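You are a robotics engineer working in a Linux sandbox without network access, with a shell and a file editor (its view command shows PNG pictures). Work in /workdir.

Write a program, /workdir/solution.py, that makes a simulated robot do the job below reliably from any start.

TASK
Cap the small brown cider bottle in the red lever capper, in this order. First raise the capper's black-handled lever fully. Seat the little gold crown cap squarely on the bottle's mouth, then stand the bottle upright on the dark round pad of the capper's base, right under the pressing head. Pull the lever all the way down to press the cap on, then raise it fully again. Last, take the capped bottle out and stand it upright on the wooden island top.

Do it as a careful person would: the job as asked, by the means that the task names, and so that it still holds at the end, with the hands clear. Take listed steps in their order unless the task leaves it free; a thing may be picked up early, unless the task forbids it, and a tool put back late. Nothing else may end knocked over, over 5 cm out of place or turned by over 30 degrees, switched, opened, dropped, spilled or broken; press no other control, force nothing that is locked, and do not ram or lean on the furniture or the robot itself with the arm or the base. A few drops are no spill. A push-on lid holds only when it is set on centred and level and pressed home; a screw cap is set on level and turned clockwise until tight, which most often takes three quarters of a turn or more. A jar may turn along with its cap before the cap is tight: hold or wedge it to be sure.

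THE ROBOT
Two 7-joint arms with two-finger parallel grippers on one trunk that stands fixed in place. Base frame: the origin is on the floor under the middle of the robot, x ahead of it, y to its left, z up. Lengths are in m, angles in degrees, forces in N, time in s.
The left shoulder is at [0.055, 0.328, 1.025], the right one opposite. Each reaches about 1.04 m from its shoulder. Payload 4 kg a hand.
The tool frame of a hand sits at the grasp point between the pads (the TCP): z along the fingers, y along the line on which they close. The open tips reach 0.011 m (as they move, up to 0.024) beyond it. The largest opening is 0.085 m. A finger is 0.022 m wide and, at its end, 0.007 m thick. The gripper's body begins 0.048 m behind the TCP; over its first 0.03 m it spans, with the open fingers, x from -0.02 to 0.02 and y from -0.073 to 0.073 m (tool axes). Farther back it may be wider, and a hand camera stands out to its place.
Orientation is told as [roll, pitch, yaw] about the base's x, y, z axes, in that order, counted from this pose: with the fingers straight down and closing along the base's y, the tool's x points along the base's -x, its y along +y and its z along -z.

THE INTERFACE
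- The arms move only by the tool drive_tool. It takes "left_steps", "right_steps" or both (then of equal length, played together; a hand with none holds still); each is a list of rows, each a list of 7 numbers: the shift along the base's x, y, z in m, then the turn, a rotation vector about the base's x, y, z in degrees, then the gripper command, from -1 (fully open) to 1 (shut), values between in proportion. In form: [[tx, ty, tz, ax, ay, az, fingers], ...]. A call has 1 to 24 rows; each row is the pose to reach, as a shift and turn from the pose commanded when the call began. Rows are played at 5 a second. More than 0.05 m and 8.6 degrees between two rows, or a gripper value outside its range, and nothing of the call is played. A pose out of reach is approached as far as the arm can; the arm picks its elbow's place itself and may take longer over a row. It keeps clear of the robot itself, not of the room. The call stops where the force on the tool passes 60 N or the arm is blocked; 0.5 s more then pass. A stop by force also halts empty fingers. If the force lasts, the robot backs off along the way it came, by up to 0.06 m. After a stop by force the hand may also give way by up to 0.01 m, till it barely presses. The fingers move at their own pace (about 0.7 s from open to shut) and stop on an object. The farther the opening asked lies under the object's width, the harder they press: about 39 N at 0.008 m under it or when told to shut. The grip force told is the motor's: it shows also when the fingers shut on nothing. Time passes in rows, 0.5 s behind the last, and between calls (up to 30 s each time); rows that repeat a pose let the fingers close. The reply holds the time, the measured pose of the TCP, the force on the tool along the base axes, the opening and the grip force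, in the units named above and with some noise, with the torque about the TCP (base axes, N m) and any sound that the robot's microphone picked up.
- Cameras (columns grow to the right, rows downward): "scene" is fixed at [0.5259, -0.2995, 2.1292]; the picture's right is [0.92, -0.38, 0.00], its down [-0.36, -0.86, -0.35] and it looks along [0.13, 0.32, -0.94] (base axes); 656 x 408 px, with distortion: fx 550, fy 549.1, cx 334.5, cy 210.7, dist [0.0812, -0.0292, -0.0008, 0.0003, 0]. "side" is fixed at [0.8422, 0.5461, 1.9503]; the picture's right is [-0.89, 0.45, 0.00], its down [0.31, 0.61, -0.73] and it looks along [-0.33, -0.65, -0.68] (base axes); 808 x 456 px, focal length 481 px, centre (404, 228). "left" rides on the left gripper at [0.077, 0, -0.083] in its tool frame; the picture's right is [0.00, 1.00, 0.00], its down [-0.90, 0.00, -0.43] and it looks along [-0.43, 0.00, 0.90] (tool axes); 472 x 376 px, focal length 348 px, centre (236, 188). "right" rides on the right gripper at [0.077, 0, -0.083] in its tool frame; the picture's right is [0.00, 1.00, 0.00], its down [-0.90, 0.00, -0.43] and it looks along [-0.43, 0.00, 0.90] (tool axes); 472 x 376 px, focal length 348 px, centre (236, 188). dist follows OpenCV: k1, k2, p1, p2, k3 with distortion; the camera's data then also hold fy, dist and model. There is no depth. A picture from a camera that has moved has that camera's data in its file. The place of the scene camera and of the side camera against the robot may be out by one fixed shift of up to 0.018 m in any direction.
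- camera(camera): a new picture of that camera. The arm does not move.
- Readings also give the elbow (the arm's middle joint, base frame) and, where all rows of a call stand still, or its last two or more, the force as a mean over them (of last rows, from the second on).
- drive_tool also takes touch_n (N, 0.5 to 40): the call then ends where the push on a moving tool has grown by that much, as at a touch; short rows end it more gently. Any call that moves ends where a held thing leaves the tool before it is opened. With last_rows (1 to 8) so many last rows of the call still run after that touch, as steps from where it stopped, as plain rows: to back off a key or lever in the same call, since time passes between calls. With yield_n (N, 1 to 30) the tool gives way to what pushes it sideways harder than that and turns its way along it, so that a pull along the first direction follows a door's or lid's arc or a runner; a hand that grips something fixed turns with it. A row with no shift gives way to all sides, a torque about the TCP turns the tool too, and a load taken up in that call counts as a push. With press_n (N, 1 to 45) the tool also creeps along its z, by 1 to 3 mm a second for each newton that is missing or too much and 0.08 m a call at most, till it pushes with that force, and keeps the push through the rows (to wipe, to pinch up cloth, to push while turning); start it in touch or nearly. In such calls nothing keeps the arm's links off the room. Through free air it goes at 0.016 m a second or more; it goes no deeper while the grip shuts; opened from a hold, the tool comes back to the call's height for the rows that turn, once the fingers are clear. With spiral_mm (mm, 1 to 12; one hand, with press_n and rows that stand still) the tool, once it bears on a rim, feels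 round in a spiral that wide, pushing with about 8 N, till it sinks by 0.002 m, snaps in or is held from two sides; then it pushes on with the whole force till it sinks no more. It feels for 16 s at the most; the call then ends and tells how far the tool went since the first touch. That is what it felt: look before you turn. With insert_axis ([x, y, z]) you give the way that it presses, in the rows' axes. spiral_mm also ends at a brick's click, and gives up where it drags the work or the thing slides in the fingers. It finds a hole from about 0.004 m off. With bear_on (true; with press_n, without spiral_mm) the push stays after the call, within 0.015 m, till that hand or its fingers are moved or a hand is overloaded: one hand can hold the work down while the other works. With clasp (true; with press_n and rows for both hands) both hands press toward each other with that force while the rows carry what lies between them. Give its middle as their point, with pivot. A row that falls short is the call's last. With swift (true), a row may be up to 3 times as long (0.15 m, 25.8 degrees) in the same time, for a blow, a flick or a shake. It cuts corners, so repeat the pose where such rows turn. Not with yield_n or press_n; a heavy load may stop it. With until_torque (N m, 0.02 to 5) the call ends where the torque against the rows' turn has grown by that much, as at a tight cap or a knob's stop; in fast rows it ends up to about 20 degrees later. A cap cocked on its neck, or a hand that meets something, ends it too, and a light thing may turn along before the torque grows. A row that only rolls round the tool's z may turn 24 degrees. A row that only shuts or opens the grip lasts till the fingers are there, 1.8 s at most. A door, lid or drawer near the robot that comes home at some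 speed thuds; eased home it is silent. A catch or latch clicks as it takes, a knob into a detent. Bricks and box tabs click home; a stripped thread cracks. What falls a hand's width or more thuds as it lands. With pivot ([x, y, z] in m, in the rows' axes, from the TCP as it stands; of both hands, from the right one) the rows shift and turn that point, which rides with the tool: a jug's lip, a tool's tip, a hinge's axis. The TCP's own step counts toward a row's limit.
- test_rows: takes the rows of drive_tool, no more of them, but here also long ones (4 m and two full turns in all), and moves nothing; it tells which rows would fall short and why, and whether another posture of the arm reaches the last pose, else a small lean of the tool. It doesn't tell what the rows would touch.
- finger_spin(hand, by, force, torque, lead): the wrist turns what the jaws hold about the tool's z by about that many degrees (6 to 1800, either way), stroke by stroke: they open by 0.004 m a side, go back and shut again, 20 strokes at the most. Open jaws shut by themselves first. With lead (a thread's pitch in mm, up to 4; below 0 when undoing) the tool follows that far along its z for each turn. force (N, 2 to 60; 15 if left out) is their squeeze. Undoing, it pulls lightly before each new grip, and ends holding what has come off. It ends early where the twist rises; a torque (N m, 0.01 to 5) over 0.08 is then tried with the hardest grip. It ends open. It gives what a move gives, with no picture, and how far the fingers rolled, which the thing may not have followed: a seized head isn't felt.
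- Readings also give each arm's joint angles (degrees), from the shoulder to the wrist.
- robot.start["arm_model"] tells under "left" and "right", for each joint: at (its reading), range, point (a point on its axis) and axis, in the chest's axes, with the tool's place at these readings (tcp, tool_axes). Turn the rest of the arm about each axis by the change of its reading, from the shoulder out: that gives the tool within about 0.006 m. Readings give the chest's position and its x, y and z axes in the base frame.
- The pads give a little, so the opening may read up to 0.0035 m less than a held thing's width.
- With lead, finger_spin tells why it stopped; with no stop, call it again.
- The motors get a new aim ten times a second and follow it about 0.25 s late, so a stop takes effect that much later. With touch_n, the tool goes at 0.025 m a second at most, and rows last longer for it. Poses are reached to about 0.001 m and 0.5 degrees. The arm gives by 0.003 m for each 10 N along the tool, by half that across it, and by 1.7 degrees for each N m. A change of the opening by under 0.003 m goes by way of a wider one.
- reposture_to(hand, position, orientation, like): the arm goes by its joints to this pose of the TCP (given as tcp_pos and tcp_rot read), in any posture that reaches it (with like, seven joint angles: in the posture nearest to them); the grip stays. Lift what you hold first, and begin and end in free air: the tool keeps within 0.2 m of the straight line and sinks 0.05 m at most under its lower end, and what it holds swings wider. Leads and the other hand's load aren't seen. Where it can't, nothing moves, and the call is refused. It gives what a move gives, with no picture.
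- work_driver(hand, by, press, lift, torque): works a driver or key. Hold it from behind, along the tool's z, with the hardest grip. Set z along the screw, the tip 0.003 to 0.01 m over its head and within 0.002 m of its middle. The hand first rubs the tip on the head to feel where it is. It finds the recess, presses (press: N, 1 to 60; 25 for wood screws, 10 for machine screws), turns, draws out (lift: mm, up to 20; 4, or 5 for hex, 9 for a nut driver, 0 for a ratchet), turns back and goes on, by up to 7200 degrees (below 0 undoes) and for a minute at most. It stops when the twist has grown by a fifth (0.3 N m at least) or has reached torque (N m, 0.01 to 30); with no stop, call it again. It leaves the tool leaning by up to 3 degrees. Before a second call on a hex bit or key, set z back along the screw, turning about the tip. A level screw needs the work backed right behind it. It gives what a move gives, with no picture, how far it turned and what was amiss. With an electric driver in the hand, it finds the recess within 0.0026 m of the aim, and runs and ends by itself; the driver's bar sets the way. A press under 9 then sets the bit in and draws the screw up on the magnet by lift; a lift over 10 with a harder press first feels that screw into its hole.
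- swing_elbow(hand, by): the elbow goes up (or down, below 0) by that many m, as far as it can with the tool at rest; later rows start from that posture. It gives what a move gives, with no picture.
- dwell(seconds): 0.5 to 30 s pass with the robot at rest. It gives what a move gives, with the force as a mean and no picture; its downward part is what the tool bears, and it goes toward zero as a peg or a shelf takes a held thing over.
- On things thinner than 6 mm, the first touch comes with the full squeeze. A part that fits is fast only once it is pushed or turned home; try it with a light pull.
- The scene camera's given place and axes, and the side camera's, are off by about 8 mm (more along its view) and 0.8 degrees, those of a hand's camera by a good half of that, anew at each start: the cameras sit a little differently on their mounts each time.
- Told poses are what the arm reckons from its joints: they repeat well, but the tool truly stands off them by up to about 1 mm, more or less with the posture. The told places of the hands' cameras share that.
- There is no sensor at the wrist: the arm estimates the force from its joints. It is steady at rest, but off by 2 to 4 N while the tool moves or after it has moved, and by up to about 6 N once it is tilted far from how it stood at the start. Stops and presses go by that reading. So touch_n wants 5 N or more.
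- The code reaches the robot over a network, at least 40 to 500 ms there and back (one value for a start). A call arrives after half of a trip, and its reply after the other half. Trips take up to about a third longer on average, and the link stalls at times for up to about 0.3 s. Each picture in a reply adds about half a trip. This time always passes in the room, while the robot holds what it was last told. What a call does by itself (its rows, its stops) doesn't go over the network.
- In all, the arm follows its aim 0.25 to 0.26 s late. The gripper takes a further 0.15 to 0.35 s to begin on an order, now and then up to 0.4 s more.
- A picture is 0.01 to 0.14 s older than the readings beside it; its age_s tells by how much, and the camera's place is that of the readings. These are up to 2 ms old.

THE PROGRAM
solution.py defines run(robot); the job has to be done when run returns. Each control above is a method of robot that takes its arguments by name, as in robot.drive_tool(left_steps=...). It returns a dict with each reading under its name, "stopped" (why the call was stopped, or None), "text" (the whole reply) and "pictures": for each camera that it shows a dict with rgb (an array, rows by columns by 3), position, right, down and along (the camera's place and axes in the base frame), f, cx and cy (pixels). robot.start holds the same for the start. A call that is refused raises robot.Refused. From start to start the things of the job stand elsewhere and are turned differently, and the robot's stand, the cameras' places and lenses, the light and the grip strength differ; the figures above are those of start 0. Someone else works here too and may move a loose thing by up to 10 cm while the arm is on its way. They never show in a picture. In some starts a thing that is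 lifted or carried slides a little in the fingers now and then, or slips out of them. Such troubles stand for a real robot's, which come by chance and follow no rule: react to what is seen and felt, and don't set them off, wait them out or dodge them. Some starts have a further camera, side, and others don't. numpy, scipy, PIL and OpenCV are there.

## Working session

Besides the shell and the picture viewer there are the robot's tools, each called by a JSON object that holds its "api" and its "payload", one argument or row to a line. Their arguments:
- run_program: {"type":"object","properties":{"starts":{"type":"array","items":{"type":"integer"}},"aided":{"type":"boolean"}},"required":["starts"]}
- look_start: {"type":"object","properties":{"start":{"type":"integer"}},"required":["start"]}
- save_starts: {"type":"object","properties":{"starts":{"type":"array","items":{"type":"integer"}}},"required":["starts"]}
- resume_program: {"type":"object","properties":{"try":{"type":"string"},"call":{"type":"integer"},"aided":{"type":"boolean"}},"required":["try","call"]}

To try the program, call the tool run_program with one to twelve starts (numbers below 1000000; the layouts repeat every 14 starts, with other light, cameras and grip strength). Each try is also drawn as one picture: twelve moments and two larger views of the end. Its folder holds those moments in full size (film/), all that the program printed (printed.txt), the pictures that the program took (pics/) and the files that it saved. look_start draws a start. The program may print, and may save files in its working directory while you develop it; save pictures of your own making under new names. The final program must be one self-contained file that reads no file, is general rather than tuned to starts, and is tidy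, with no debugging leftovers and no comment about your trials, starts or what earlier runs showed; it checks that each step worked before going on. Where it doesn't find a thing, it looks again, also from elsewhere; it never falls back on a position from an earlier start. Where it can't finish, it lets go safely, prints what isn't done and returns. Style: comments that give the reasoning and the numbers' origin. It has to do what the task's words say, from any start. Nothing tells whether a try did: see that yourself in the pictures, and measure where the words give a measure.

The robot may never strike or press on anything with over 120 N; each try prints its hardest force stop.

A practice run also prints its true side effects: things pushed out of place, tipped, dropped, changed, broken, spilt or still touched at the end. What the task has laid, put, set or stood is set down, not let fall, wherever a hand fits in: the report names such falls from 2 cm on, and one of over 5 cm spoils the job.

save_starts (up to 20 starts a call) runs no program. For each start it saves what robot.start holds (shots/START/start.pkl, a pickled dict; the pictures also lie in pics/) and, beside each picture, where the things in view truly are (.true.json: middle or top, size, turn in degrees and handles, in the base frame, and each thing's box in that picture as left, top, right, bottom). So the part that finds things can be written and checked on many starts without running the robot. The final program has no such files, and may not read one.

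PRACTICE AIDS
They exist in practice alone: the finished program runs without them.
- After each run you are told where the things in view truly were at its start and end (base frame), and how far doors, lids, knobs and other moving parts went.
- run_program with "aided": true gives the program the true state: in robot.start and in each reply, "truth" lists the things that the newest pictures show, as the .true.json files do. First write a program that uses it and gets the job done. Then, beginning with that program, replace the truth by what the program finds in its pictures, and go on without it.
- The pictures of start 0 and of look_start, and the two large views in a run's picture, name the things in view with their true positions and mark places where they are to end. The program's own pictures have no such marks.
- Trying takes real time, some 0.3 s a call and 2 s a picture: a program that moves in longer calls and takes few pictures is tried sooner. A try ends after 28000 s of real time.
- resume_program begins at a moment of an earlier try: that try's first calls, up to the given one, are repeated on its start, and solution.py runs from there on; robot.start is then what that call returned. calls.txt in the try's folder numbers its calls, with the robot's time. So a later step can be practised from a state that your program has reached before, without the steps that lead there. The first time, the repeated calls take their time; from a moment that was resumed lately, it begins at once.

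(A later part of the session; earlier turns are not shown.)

{"api": "run_program", "payload": {
  "starts": [1400,1401,1402,1403,1404,1405,1406,1407,1408,1409,1410,1411]
}}

```text
start 1400: the program ran to its end; ended at 212 s after 169 calls; force stops 0; side effects: none; picture: runs/032_start1400/film.png
truly, at the start (base frame, m): bottle capper lever middle [0.77, -0.033, 1.13], turned to 10.0 degrees (shut -88.0, open 10.0); crown cap middle [0.599, -0.027, 0.863], turned -116.0 degrees; small cider bottle mouth top [0.606, 0.166, 1.1], turned 10.0 degrees; small cider bottle middle [0.606, 0.166, 0.98], turned 10.0 degrees; bottle capper bottle stand top [0.77, -0.11, 0.88], turned -180.0 degrees; bottling island top [0.6, 0.0, 0.86], turned 90.0 degrees
truly, at the end (base frame, m): bottle capper lever middle [0.77, -0.188, 1.325], turned to -88.0 degrees (shut -88.0, open 10.0); crown cap middle [0.605, 0.171, 1.103], turned -114.0 degrees; small cider bottle mouth top [0.606, 0.171, 1.1], turned 9.0 degrees; small cider bottle middle [0.606, 0.171, 0.98], turned 9.0 degrees; bottle capper bottle stand top [0.77, -0.11, 0.88], turned -180.0 degrees; bottling island top [0.6, 0.0, 0.86], turned 90.0 degrees
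truly, parts that move: bottle capper lever turns from -88 (shut) to 10 (open) degrees: 10 at the start, -88 to 10 on the way, -88 at the end; cider vat tap turns from 0 (shut) to 60 (open) degrees: 0 at the start, 0 to 0 on the way, 0 at the end; bottling island middle top drawer slides from 0 (shut) to 190 (open) mm: 0 at the start, 0 to 0 on the way, 0 at the end; cider vat lid turns from 0 (shut) to 100 (open) degrees: -0 at the start, -0 to -0 on the way, -0 at the end; bottling island right top drawer slides from 0 (shut) to 190 (open) mm: -0 at the start, -0 to -0 on the way, -0 at the end; bottling island middle middle drawer slides from 0 (shut) to 190 (open) mm: 0 at the start, 0 to 0 on the way, 0 at the end

start 1401: the program ran to its end; ended at 237 s after 181 calls; force stops 0; side effects: none; picture: runs/032_start1401/film.png
truly, at the start (base frame, m): bottle capper lever middle [0.765, -0.033, 1.13], turned to 10.0 degrees (shut -88.0, open 10.0); crown cap middle [0.564, -0.013, 0.863], turned 150.0 degrees; small cider bottle mouth top [0.587, 0.242, 1.1], turned 86.0 degrees; small cider bottle middle [0.587, 0.242, 0.98], turned 86.0 degrees; bottle capper bottle stand top [0.765, -0.11, 0.88], turned -180.0 degrees; bottling island top [0.6, 0.0, 0.86], turned 90.0 degrees
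truly, at the end (base frame, m): bottle capper lever middle [0.765, -0.188, 1.325], turned to -88.0 degrees (shut -88.0, open 10.0); crown cap middle [0.608, 0.245, 1.103], turned 175.0 degrees; small cider bottle mouth top [0.61, 0.244, 1.1], turned 89.0 degrees; small cider bottle middle [0.61, 0.244, 0.98], turned 89.0 degrees; bottle capper bottle stand top [0.765, -0.11, 0.88], turned -180.0 degrees; bottling island top [0.6, 0.0, 0.86], turned 90.0 degrees
truly, parts that move: bottle capper lever turns from -88 (shut) to 10 (open) degrees: 10 at the start, -88 to 10 on the way, -88 at the end; cider vat tap turns from 0 (shut) to 60 (open) degrees: 0 at the start, 0 to 0 on the way, 0 at the end; bottling island middle top drawer slides from 0 (shut) to 190 (open) mm: 0 at the start, 0 to 0 on the way, 0 at the end; cider vat lid turns from 0 (shut) to 100 (open) degrees: -0 at the start, -0 to -0 on the way, -0 at the end; bottling island right top drawer slides from 0 (shut) to 190 (open) mm: -0 at the start, -0 to -0 on the way, -0 at the end; bottling island left top drawer slides from 0 (shut) to 190 (open) mm: 0 at the start, 0 to 0 on the way, 0 at the end

start 1402: the program ran to its end; ended at 274 s after 190 calls; force stops 0; side effects: none; picture: runs/032_start1402/film.png
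truly, at the start (base frame, m): bottle capper lever middle [0.73, -0.067, 1.13], turned to 10.0 degrees (shut -88.0, open 10.0); crown cap middle [0.555, 0.019, 0.863], turned 104.0 degrees; small cider bottle mouth top [0.572, 0.194, 1.1], turned 91.0 degrees; small cider bottle middle [0.572, 0.194, 0.98], turned 91.0 degrees; bottle capper bottle stand top [0.73, -0.144, 0.88], turned -180.0 degrees; bottling island top [0.6, 0.0, 0.86], turned 90.0 degrees
truly, at the end (base frame, m): bottle capper lever middle [0.73, -0.222, 1.325], turned to -88.0 degrees (shut -88.0, open 10.0); crown cap middle [0.605, 0.196, 1.103], turned 96.0 degrees; small cider bottle mouth top [0.606, 0.197, 1.1], turned 89.0 degrees; small cider bottle middle [0.606, 0.197, 0.98], turned 89.0 degrees; bottle capper bottle stand top [0.73, -0.144, 0.88], turned -180.0 degrees; bottling island top [0.6, 0.0, 0.86], turned 90.0 degrees
truly, parts that move: bottle capper lever turns from -88 (shut) to 10 (open) degrees: 10 at the start, -88 to 10 on the way, -88 at the end; cider vat tap turns from 0 (shut) to 60 (open) degrees: 0 at the start, 0 to 0 on the way, 0 at the end; bottling island middle top drawer slides from 0 (shut) to 190 (open) mm: 0 at the start, 0 to 0 on the way, 0 at the end; cider vat lid turns from 0 (shut) to 100 (open) degrees: -0 at the start, -0 to -0 on the way, -0 at the end; bottling island middle middle drawer slides from 0 (shut) to 190 (open) mm: 0 at the start, 0 to 0 on the way, 0 at the end; bottling island right top drawer slides from 0 (shut) to 190 (open) mm: -0 at the start, -0 to -0 on the way, -0 at the end

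start 1403: the program ran to its end; ended at 251 s after 174 calls; force stops 0; side effects: none; picture: runs/032_start1403/film.png
truly, at the start (base frame, m): bottle capper lever middle [0.802, -0.033, 1.13], turned to 10.0 degrees (shut -88.0, open 10.0); crown cap middle [0.619, 0.015, 0.863], turned -151.0 degrees; small cider bottle mouth top [0.578, 0.247, 1.1], turned -179.0 degrees; small cider bottle middle [0.578, 0.247, 0.98], turned -179.0 degrees; bottle capper bottle stand top [0.802, -0.11, 0.88], turned -180.0 degrees; bottling island top [0.6, 0.0, 0.86], turned 90.0 degrees
truly, at the end (base frame, m): bottle capper lever middle [0.802, -0.188, 1.325], turned to -88.0 degrees (shut -88.0, open 10.0); crown cap middle [0.605, 0.248, 1.103], turned -150.0 degrees; small cider bottle mouth top [0.606, 0.247, 1.1], turned 180.0 degrees; small cider bottle middle [0.606, 0.247, 0.98], turned 180.0 degrees; bottle capper bottle stand top [0.802, -0.11, 0.88], turned -180.0 degrees; bottling island top [0.6, 0.0, 0.86], turned 90.0 degrees
truly, parts that move: bottle capper lever turns from -88 (shut) to 10 (open) degrees: 10 at the start, -88 to 10 on the way, -88 at the end; cider vat tap turns from 0 (shut) to 60 (open) degrees: 0 at the start, 0 to 0 on the way, 0 at the end; bottling island middle top drawer slides from 0 (shut) to 190 (open) mm: 0 at the start, 0 to 0 on the way, 0 at the end; cider vat lid turns from 0 (shut) to 100 (open) degrees: -0 at the start, -0 to -0 on the way, -0 at the end; bottling island right top drawer slides from 0 (shut) to 190 (open) mm: -0 at the start, -0 to -0 on the way, -0 at the end; bottling island left top drawer slides from 0 (shut) to 190 (open) mm: 0 at the start, 0 to 0 on the way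, 0 at the end; cherry stoner stone drawer slides from 0 (shut) to 75 (open) mm: 0 at the start, 0 to 0 on the way, 0 at the end

start 1404: the program ran to its end; ended at 241 s after 180 calls; force stops 0; side effects: none; picture: runs/032_start1404/film.png
truly, at the start (base frame, m): bottle capper lever middle [0.73, -0.085, 1.13], turned to 10.0 degrees (shut -88.0, open 10.0); crown cap middle [0.621, -0.078, 0.863], turned -90.0 degrees; small cider bottle mouth top [0.585, 0.186, 1.1], turned 32.0 degrees; small cider bottle middle [0.585, 0.186, 0.98], turned 32.0 degrees; bottle capper bottle stand top [0.73, -0.162, 0.88], turned -180.0 degrees; bottling island top [0.6, 0.0, 0.86], turned 90.0 degrees
truly, at the end (base frame, m): bottle capper lever middle [0.73, -0.24, 1.325], turned to -88.0 degrees (shut -88.0, open 10.0); crown cap middle [0.605, 0.189, 1.103], turned -87.0 degrees; small cider bottle mouth top [0.606, 0.189, 1.1], turned 29.0 degrees; small cider bottle middle [0.606, 0.189, 0.98], turned 29.0 degrees; bottle capper bottle stand top [0.73, -0.162, 0.88], turned -180.0 degrees; bottling island top [0.6, 0.0, 0.86], turned 90.0 degrees
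truly, parts that move: bottle capper lever turns from -88 (shut) to 10 (open) degrees: 10 at the start, -88 to 10 on the way, -88 at the end; cider vat tap turns from 0 (shut) to 60 (open) degrees: 0 at the start, 0 to 0 on the way, 0 at the end; bottling island middle top drawer slides from 0 (shut) to 190 (open) mm: 0 at the start, 0 to 0 on the way, 0 at the end; cider vat lid turns from 0 (shut) to 100 (open) degrees: -0 at the start, -0 to -0 on the way, -0 at the end; bottling island right top drawer slides from 0 (shut) to 190 (open) mm: -0 at the start, -0 to -0 on the way, -0 at the end; bottling island middle middle drawer slides from 0 (shut) to 190 (open) mm: 0 at the start, 0 to 0 on the way, 0 at the end; cherry stoner stone drawer slides from 0 (shut) to 75 (open) mm: 0 at the start, 0 to 0 on the way, 0 at the end

start 1405: the program ran to its end; ended at 249 s after 169 calls; force stops 0; side effects: none; picture: runs/032_start1405/film.png
truly, at the start (base frame, m): bottle capper lever middle [0.818, -0.083, 1.13], turned to 10.0 degrees (shut -88.0, open 10.0); crown cap middle [0.577, -0.102, 0.863], turned -66.0 degrees; small cider bottle mouth top [0.589, 0.131, 1.1], turned -63.0 degrees; small cider bottle middle [0.589, 0.131, 0.98], turned -63.0 degrees; bottle capper bottle stand top [0.818, -0.16, 0.88], turned -180.0 degrees; bottling island top [0.6, -0.05, 0.86], turned 90.0 degrees
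truly, at the end (base frame, m): bottle capper lever middle [0.818, -0.238, 1.325], turned to -88.0 degrees (shut -88.0, open 10.0); crown cap middle [0.604, 0.135, 1.103], turned -53.0 degrees; small cider bottle mouth top [0.605, 0.134, 1.1], turned -64.0 degrees; small cider bottle middle [0.605, 0.134, 0.98], turned -64.0 degrees; bottle capper bottle stand top [0.818, -0.16, 0.88], turned -180.0 degrees; bottling island top [0.6, -0.05, 0.86], turned 90.0 degrees
truly, parts that move: bottle capper lever turns from -88 (shut) to 10 (open) degrees: 10 at the start, -88 to 10 on the way, -88 at the end; cider vat tap turns from 0 (shut) to 60 (open) degrees: 0 at the start, 0 to 0 on the way, 0 at the end; bottling island middle top drawer slides from 0 (shut) to 190 (open) mm: 0 at the start, 0 to 0 on the way, 0 at the end; cider vat lid turns from 0 (shut) to 100 (open) degrees: -0 at the start, -0 to -0 on the way, -0 at the end; bottling island right top drawer slides from 0 (shut) to 190 (open) mm: -0 at the start, -0 to -0 on the way, -0 at the end; bottling island middle middle drawer slides from 0 (shut) to 190 (open) mm: 0 at the start, 0 to 0 on the way, 0 at the end; cherry stoner stone drawer slides from 0 (shut) to 75 (open) mm: 0 at the start, 0 to 0 on the way, 0 at the end; cherry stoner plunger slides from 0 (shut) to 62 (open) mm: -0 at the start, -0 to -0 on the way, -0 at the end

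start 1406: the program ran to its end; ended at 280 s after 179 calls; force stops 0; side effects: none; picture: runs/032_start1406/film.png
truly, at the start (base frame, m): bottle capper lever middle [0.73, -0.024, 1.13], turned to 10.0 degrees (shut -88.0, open 10.0); crown cap middle [0.605, 0.065, 0.863], turned 73.0 degrees; small cider bottle mouth top [0.65, 0.266, 1.1], turned 15.0 degrees; small cider bottle middle [0.65, 0.266, 0.98], turned 15.0 degrees; bottle capper bottle stand top [0.73, -0.101, 0.88], turned -180.0 degrees; bottling island top [0.6, 0.05, 0.86], turned 90.0 degrees
truly, at the end (base frame, m): bottle capper lever middle [0.73, -0.179, 1.325], turned to -88.0 degrees (shut -88.0, open 10.0); crown cap middle [0.606, 0.269, 1.103], turned 71.0 degrees; small cider bottle mouth top [0.606, 0.268, 1.1], turned 17.0 degrees; small cider bottle middle [0.606, 0.268, 0.98], turned 17.0 degrees; bottle capper bottle stand top [0.73, -0.101, 0.88], turned -180.0 degrees; bottling island top [0.6, 0.05, 0.86], turned 90.0 degrees
truly, parts that move: bottle capper lever turns from -88 (shut) to 10 (open) degrees: 10 at the start, -88 to 10 on the way, -88 at the end; cider vat tap turns from 0 (shut) to 60 (open) degrees: 0 at the start, 0 to 0 on the way, 0 at the end; bottling island middle top drawer slides from 0 (shut) to 190 (open) mm: 0 at the start, 0 to 0 on the way, 0 at the end; cider vat lid turns from 0 (shut) to 100 (open) degrees: -0 at the start, -0 to -0 on the way, -0 at the end; bottling island middle middle drawer slides from 0 (shut) to 190 (open) mm: 0 at the start, 0 to 0 on the way, 0 at the end; bottling island right top drawer slides from 0 (shut) to 190 (open) mm: -0 at the start, -0 to -0 on the way, -0 at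 the end

start 1407: the program ran to its end; ended at 275 s after 174 calls; force stops 0; side effects: none; picture: runs/032_start1407/film.png
truly, at the start (base frame, m): bottle capper lever middle [0.862, 0.017, 1.13], turned to 10.0 degrees (shut -88.0, open 10.0); crown cap middle [0.644, 0.012, 0.863], turned 21.0 degrees; small cider bottle mouth top [0.645, 0.265, 1.1], turned -114.0 degrees; small cider bottle middle [0.645, 0.265, 0.98], turned -114.0 degrees; bottle capper bottle stand top [0.862, -0.06, 0.88], turned -180.0 degrees; bottling island top [0.65, 0.05, 0.86], turned 90.0 degrees
truly, at the end (base frame, m): bottle capper lever middle [0.862, -0.138, 1.325], turned to -88.0 degrees (shut -88.0, open 10.0); crown cap middle [0.655, 0.263, 1.103], turned 29.0 degrees; small cider bottle mouth top [0.657, 0.264, 1.1], turned -120.0 degrees; small cider bottle middle [0.657, 0.264, 0.98], turned -120.0 degrees; bottle capper bottle stand top [0.862, -0.06, 0.88], turned -180.0 degrees; bottling island top [0.65, 0.05, 0.86], turned 90.0 degrees
truly, parts that move: bottle capper lever turns from -88 (shut) to 10 (open) degrees: 10 at the start, -88 to 10 on the way, -88 at the end; cider vat tap turns from 0 (shut) to 60 (open) degrees: 0 at the start, 0 to 0 on the way, 0 at the end; bottling island middle top drawer slides from 0 (shut) to 190 (open) mm: 0 at the start, 0 to 0 on the way, 0 at the end; cider vat lid turns from 0 (shut) to 100 (open) degrees: -0 at the start, -0 to -0 on the way, -0 at the end; bottling island right top drawer slides from 0 (shut) to 190 (open) mm: -0 at the start, -0 to -0 on the way, -0 at the end; bottling island middle middle drawer slides from 0 (shut) to 190 (open) mm: 0 at the start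, 0 to 0 on the way, 0 at the end; cherry stoner stone drawer slides from 0 (shut) to 75 (open) mm: 0 at the start, 0 to 0 on the way, 0 at the end

start 1408: the program ran to its end; ended at 293 s after 167 calls; force stops 0; side effects: none; picture: runs/032_start1408/film.png
truly, at the start (base frame, m): bottle capper lever middle [0.767, -0.033, 1.13], turned to 10.0 degrees (shut -88.0, open 10.0); crown cap middle [0.564, -0.035, 0.863], turned -65.0 degrees; small cider bottle mouth top [0.596, 0.182, 1.1], turned -47.0 degrees; small cider bottle middle [0.596, 0.182, 0.98], turned -47.0 degrees; bottle capper bottle stand top [0.767, -0.11, 0.88], turned -180.0 degrees; bottling island top [0.6, 0.0, 0.86], turned 90.0 degrees
truly, at the end (base frame, m): bottle capper lever middle [0.767, -0.188, 1.325], turned to -88.0 degrees (shut -88.0, open 10.0); crown cap middle [0.606, 0.184, 1.103], turned -49.0 degrees; small cider bottle mouth top [0.605, 0.184, 1.1], turned -47.0 degrees; small cider bottle middle [0.605, 0.184, 0.98], turned -47.0 degrees; bottle capper bottle stand top [0.767, -0.11, 0.88], turned -180.0 degrees; bottling island top [0.6, 0.0, 0.86], turned 90.0 degrees
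truly, parts that move: bottle capper lever turns from -88 (shut) to 10 (open) degrees: 10 at the start, -88 to 10 on the way, -88 at the end; cider vat tap turns from 0 (shut) to 60 (open) degrees: 0 at the start, 0 to 0 on the way, 0 at the end; bottling island middle top drawer slides from 0 (shut) to 190 (open) mm: 0 at the start, 0 to 0 on the way, 0 at the end; cider vat lid turns from 0 (shut) to 100 (open) degrees: -0 at the start, -0 to -0 on the way, -0 at the end; bottling island right top drawer slides from 0 (shut) to 190 (open) mm: -0 at the start, -0 to -0 on the way, -0 at the end; bottling island middle middle drawer slides from 0 (shut) to 190 (open) mm: 0 at the start, 0 to 0 on the way, 0 at the end

start 1409: the program ran to its end; ended at 211 s after 173 calls; force stops 0; side effects: none; picture: runs/032_start1409/film.png
truly, at the start (base frame, m): bottle capper lever middle [0.678, -0.033, 1.13], turned to 10.0 degrees (shut -88.0, open 10.0); crown cap middle [0.552, -0.003, 0.863], turned -67.0 degrees; small cider bottle mouth top [0.595, 0.257, 1.1], turned 102.0 degrees; small cider bottle middle [0.595, 0.257, 0.98], turned 102.0 degrees; bottle capper bottle stand top [0.678, -0.11, 0.88], turned -180.0 degrees; bottling island top [0.6, 0.0, 0.86], turned 90.0 degrees; cider vat tap middle [0.812, 0.28, 1.055], turned to 0.0 degrees (shut 0.0, open 60.0)
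truly, at the end (base frame, m): bottle capper lever middle [0.678, -0.188, 1.325], turned to -88.0 degrees (shut -88.0, open 10.0); crown cap middle [0.606, 0.258, 1.103], turned -45.0 degrees; small cider bottle mouth top [0.607, 0.258, 1.1], turned 98.0 degrees; small cider bottle middle [0.607, 0.258, 0.98], turned 98.0 degrees; bottle capper bottle stand top [0.678, -0.11, 0.88], turned -180.0 degrees; bottling island top [0.6, 0.0, 0.86], turned 90.0 degrees
truly, parts that move: bottle capper lever turns from -88 (shut) to 10 (open) degrees: 10 at the start, -88 to 10 on the way, -88 at the end; cider vat tap turns from 0 (shut) to 60 (open) degrees: 0 at the start, 0 to 0 on the way, 0 at the end; bottling island middle top drawer slides from 0 (shut) to 190 (open) mm: 0 at the start, 0 to 0 on the way, 0 at the end; cider vat lid turns from 0 (shut) to 100 (open) degrees: -0 at the start, -0 to -0 on the way, -0 at the end; bottling island right top drawer slides from 0 (shut) to 190 (open) mm: -0 at the start, -0 to -0 on the way, -0 at the end; bottling island middle middle drawer slides from 0 (shut) to 190 (open) mm: 0 at the start, 0 to 0 on the way, 0 at the end; bottling island left top drawer slides from 0 (shut) to 190 (open) mm: 0 at the start, 0 to 0 on the way, 0 at the end

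start 1410: the program ran to its end; ended at 295 s after 195 calls; force stops 0; side effects: none; picture: runs/032_start1410/film.png
truly, at the start (base frame, m): bottle capper lever middle [0.73, -0.145, 1.13], turned to 10.0 degrees (shut -88.0, open 10.0); crown cap middle [0.63, -0.107, 0.863], turned 84.0 degrees; small cider bottle mouth top [0.631, 0.13, 1.1], turned -45.0 degrees; small cider bottle middle [0.631, 0.13, 0.98], turned -45.0 degrees; bottle capper bottle stand top [0.73, -0.222, 0.88], turned -180.0 degrees; bottling island top [0.6, -0.05, 0.86], turned 90.0 degrees; bottle capper middle [0.73, -0.152, 1.017], turned -180.0 degrees
truly, at the end (base frame, m): bottle capper lever middle [0.73, -0.3, 1.325], turned to -88.0 degrees (shut -88.0, open 10.0); crown cap middle [0.606, 0.133, 1.103], turned 108.0 degrees; small cider bottle mouth top [0.607, 0.132, 1.1], turned -43.0 degrees; small cider bottle middle [0.607, 0.132, 0.98], turned -43.0 degrees; bottle capper bottle stand top [0.73, -0.222, 0.88], turned -180.0 degrees; bottling island top [0.6, -0.05, 0.86], turned 90.0 degrees
truly, parts that move: bottle capper lever turns from -88 (shut) to 10 (open) degrees: 10 at the start, -88 to 10 on the way, -88 at the end; cider vat tap turns from 0 (shut) to 60 (open) degrees: 0 at the start, 0 to 0 on the way, 0 at the end; bottling island middle top drawer slides from 0 (shut) to 190 (open) mm: 0 at the start, 0 to 0 on the way, 0 at the end; cider vat lid turns from 0 (shut) to 100 (open) degrees: -0 at the start, -0 to -0 on the way, -0 at the end; bottling island right top drawer slides from 0 (shut) to 190 (open) mm: -0 at the start, -0 to -0 on the way, -0 at the end; bottling island middle middle drawer slides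 from 0 (shut) to 190 (open) mm: 0 at the start, 0 to 0 on the way, 0 at the end; cherry stoner stone drawer slides from 0 (shut) to 75 (open) mm: 0 at the start, 0 to 0 on the way, 0 at the end
Looking again: the cap is not between the fingers.

start 1411: the program ran to its end; ended at 225 s after 178 calls; force stops 0; side effects: none; picture: runs/032_start1411/film.png
truly, at the start (base frame, m): bottle capper lever middle [0.697, -0.033, 1.13], turned to 10.0 degrees (shut -88.0, open 10.0); crown cap middle [0.548, -0.03, 0.863], turned 145.0 degrees; small cider bottle mouth top [0.593, 0.256, 1.1], turned -102.0 degrees; small cider bottle middle [0.593, 0.256, 0.98], turned -102.0 degrees; bottle capper bottle stand top [0.697, -0.11, 0.88], turned -180.0 degrees; bottling island top [0.6, 0.0, 0.86], turned 90.0 degrees
truly, at the end (base frame, m): bottle capper lever middle [0.697, -0.188, 1.325], turned to -88.0 degrees (shut -88.0, open 10.0); crown cap middle [0.607, 0.259, 1.103], turned 173.0 degrees; small cider bottle mouth top [0.606, 0.259, 1.1], turned -103.0 degrees; small cider bottle middle [0.606, 0.259, 0.98], turned -103.0 degrees; bottle capper bottle stand top [0.697, -0.11, 0.88], turned -180.0 degrees; bottling island top [0.6, 0.0, 0.86], turned 90.0 degrees
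truly, parts that move: bottle capper lever turns from -88 (shut) to 10 (open) degrees: 10 at the start, -88 to 10 on the way, -88 at the end; cider vat tap turns from 0 (shut) to 60 (open) degrees: 0 at the start, 0 to 0 on the way, 0 at the end; bottling island middle top drawer slides from 0 (shut) to 190 (open) mm: 0 at the start, 0 to 0 on the way, 0 at the end; cider vat lid turns from 0 (shut) to 100 (open) degrees: -0 at the start, -0 to -0 on the way, -0 at the end; bottling island right top drawer slides from 0 (shut) to 190 (open) mm: -0 at the start, -0 to -0 on the way, -0 at the end; bottling island middle middle drawer slides from 0 (shut) to 190 (open) mm: 0 at the start, 0 to 0 on the way, 0 at the end; bottling island left top drawer slides from 0 (shut) to 190 (open) mm: 0 at the start, 0 to 0 on the way, 0 at the end; honey extractor honey gate turns from 0 (shut) to 70 (open) degrees: 0 at the start, 0 to 0 on the way, 0 at the end
```

View /workdir/runs/032_start1410/film.png

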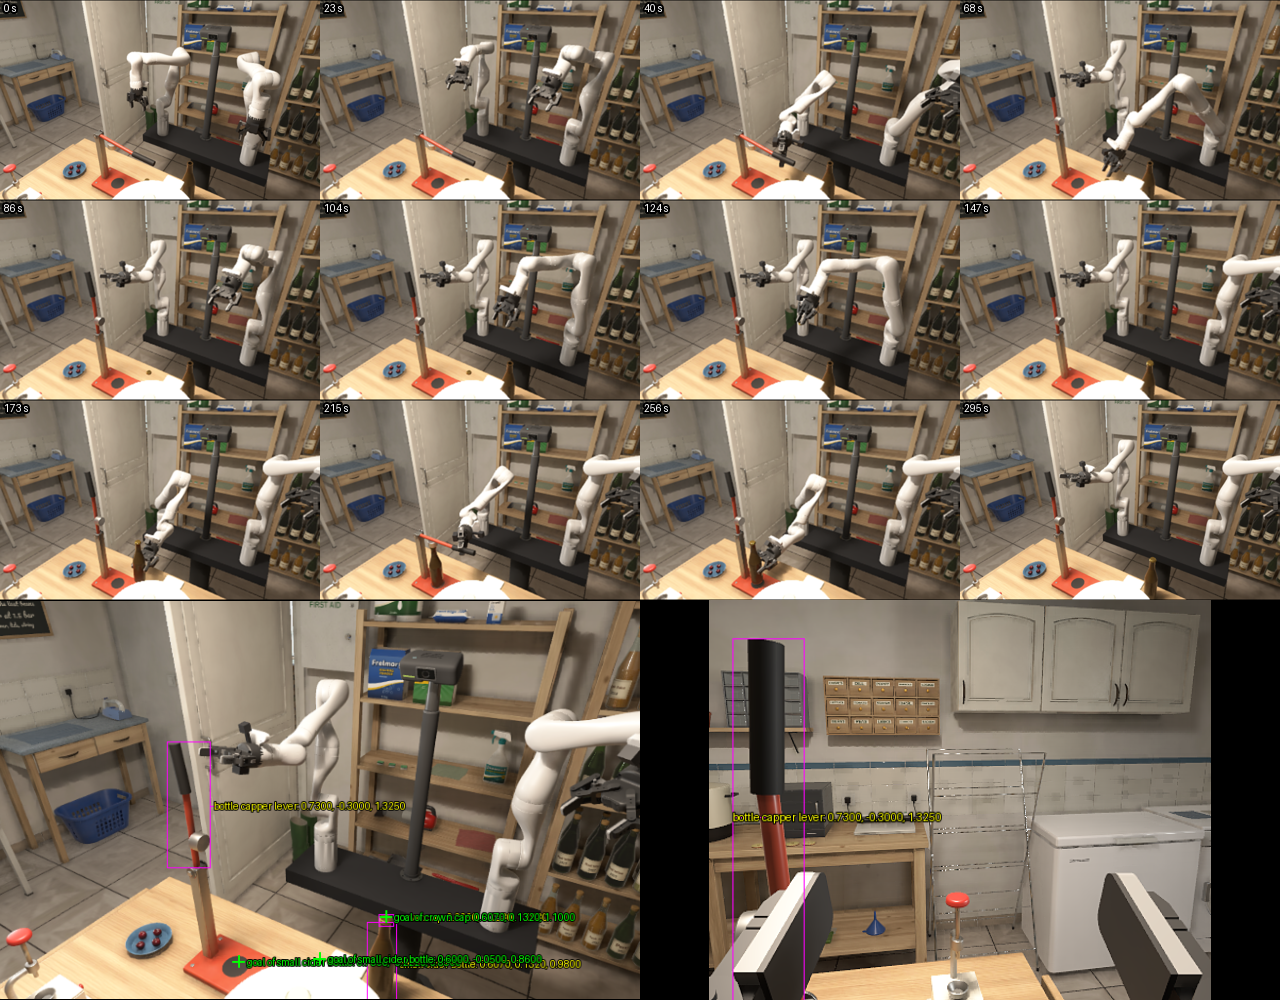

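```bash
cd /workdir/runs/032_start1410; ls . film; ls pics | head -80 | tr '\n' ' '; sed -n '1,3p;128,150p' calls.txt | cut -c1-260; cat printed.txt
```

```text
.:
calls.txt
film
film.png
pics
printed.txt
solution.py

film:
00_0s.png
01_23s.png
02_40s.png
03_68s.png
04_86s.png
05_104s.png
06_124s.png
07_147s.png
08_173s.png
09_215s.png
10_256s.png
11_295s.png
000_left.json 000_left.png 000_right.json 000_right.png 000_scene.json 000_scene.png 000_side.json 000_side.png 006_left.json 006_left.png 008_right.json 008_right.png 011_right.json 011_right.png 013_left.json 013_left.png 016_left.json 016_left.png 019_right.json 019_right.png 023_left.json 023_left.png 024_right.json 024_right.png 027_right.json 027_right.png 035_right.json 035_right.png 039_left.json 039_left.png 042_left.json 042_left.png 045_left.json 045_left.png 053_left.json 053_left.png 064_right.json 064_right.png 066_left.json 066_left.png 072_left.json 072_left.png 075_left.json 075_left.png 078_left.json 078_left.png 086_left.json 086_left.png 089_left.json 089_left.png 093_left.json 093_left.png 095_left.json 095_left.png 098_left.json 098_left.png 109_left.json 109_left.png 115_right.json 115_right.png 117_right.json 117_right.png 120_right.json 120_right.png 122_right.json 122_right.png 126_right.json 126_right.png 127_left.json 127_left.png 130_right.json 130_right.png 132_right.json 132_right.png 135_right.json 135_right.png 137_right.json 137_right.png 138_left.json 138_left.png 1 9.3 s reposture_to
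2 17.8 s reposture_to
3 18.9 s drive_tool
128 196.6 s drive_tool
129 198.2 s drive_tool
130 199.8 s drive_tool
131 200.0 s camera
132 202.6 s drive_tool
133 202.8 s camera
134 205.1 s drive_tool
135 205.4 s camera
136 205.8 s camera
137 208.1 s drive_tool
138 208.4 s camera
139 210.4 s drive_tool
140 215.3 s drive_tool
141 219.3 s drive_tool
142 224.5 s drive_tool
143 226.3 s drive_tool
144 228.3 s drive_tool
145 229.7 s drive_tool
146 230.0 s camera
147 231.1 s drive_tool
148 232.2 s drive_tool
149 232.4 s camera
150 233.6 s drive_tool
Looking again: the cap is not between the fingers.
```

```bash
cd /workdir; cat > dev/mp.py <<'EOF'
"""per try: the film frame nearest to the press, and the left camera's view of the bottle on the pad before it"""
import sys, glob, os, re, numpy as np
from PIL import Image, ImageDraw
runs = sorted(glob.glob(f'/workdir/runs/{sys.argv[1]}_*')); W, H = 320, 240
sheet = Image.new('RGB', (4 * W, H * ((2 * len(runs) + 3) // 4)))
for i, r in enumerate(runs):
    C = [(int(a), float(b), c) for a, b, _, c in (l.split()[:4] for l in open(r + '/calls.txt'))]
    kinds = ''.join('c' if c[2] == 'camera' else 'd' for c in C)
    m = [m for m in re.finditer('ccdcddddddd', kinds)]
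    if not m: print(r, 'no press found'); continue
    k = m[-1].start() + 6; t = C[k][1]
    film = {int(re.search(r'_(\d+)s', f).group(1)): f for f in glob.glob(r + '/film/*.png')}
    ft = min(film, key=lambda s: abs(s - t))
    lefts = sorted(glob.glob(r + '/pics/*_left.png'))
    n_cam = kinds[:m[-1].start() + 1].count('c')
    pics = [p for p in sorted(glob.glob(r + '/pics/*.png')) if not os.path.basename(p).startswith('000')]
    print(os.path.basename(r), 'press held at', t, 'film', ft)
    for j, p in enumerate((pics[n_cam - 1], film[ft])):
        im = Image.open(p).convert('RGB'); w, h = im.size
        im = im.crop((w * .15, h * .1, w * .85, h * .8)) if j == 0 else im.crop((0, h * .3, w * .7, h))
        im = im.resize((W, H)); ImageDraw.Draw(im).text((3, 3), f'{r[-4:]} ' + ('before press' if j == 0 else f'{ft}s (press {t:.0f}s)'), fill='yellow')
        sheet.paste(im, (((2 * i + j) % 4) * W, ((2 * i + j) // 4) * H))
sheet.save('/tmp/s.png')
EOF
python dev/mp.py 032
```

```text
032_start1400 press held at 150.1 film 138
032_start1401 press held at 165.9 film 176
032_start1402 press held at 198.9 film 207
032_start1403 press held at 175.5 film 159
032_start1404 press held at 165.2 film 175
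032_start1405 press held at 172.6 film 183
032_start1406 press held at 198.9 film 204
032_start1407 press held at 189.9 film 206
032_start1408 press held at 207.0 film 216
032_start1409 press held at 149.7 film 135
032_start1410 press held at 219.3 film 215
032_start1411 press held at 160.7 film 169
```

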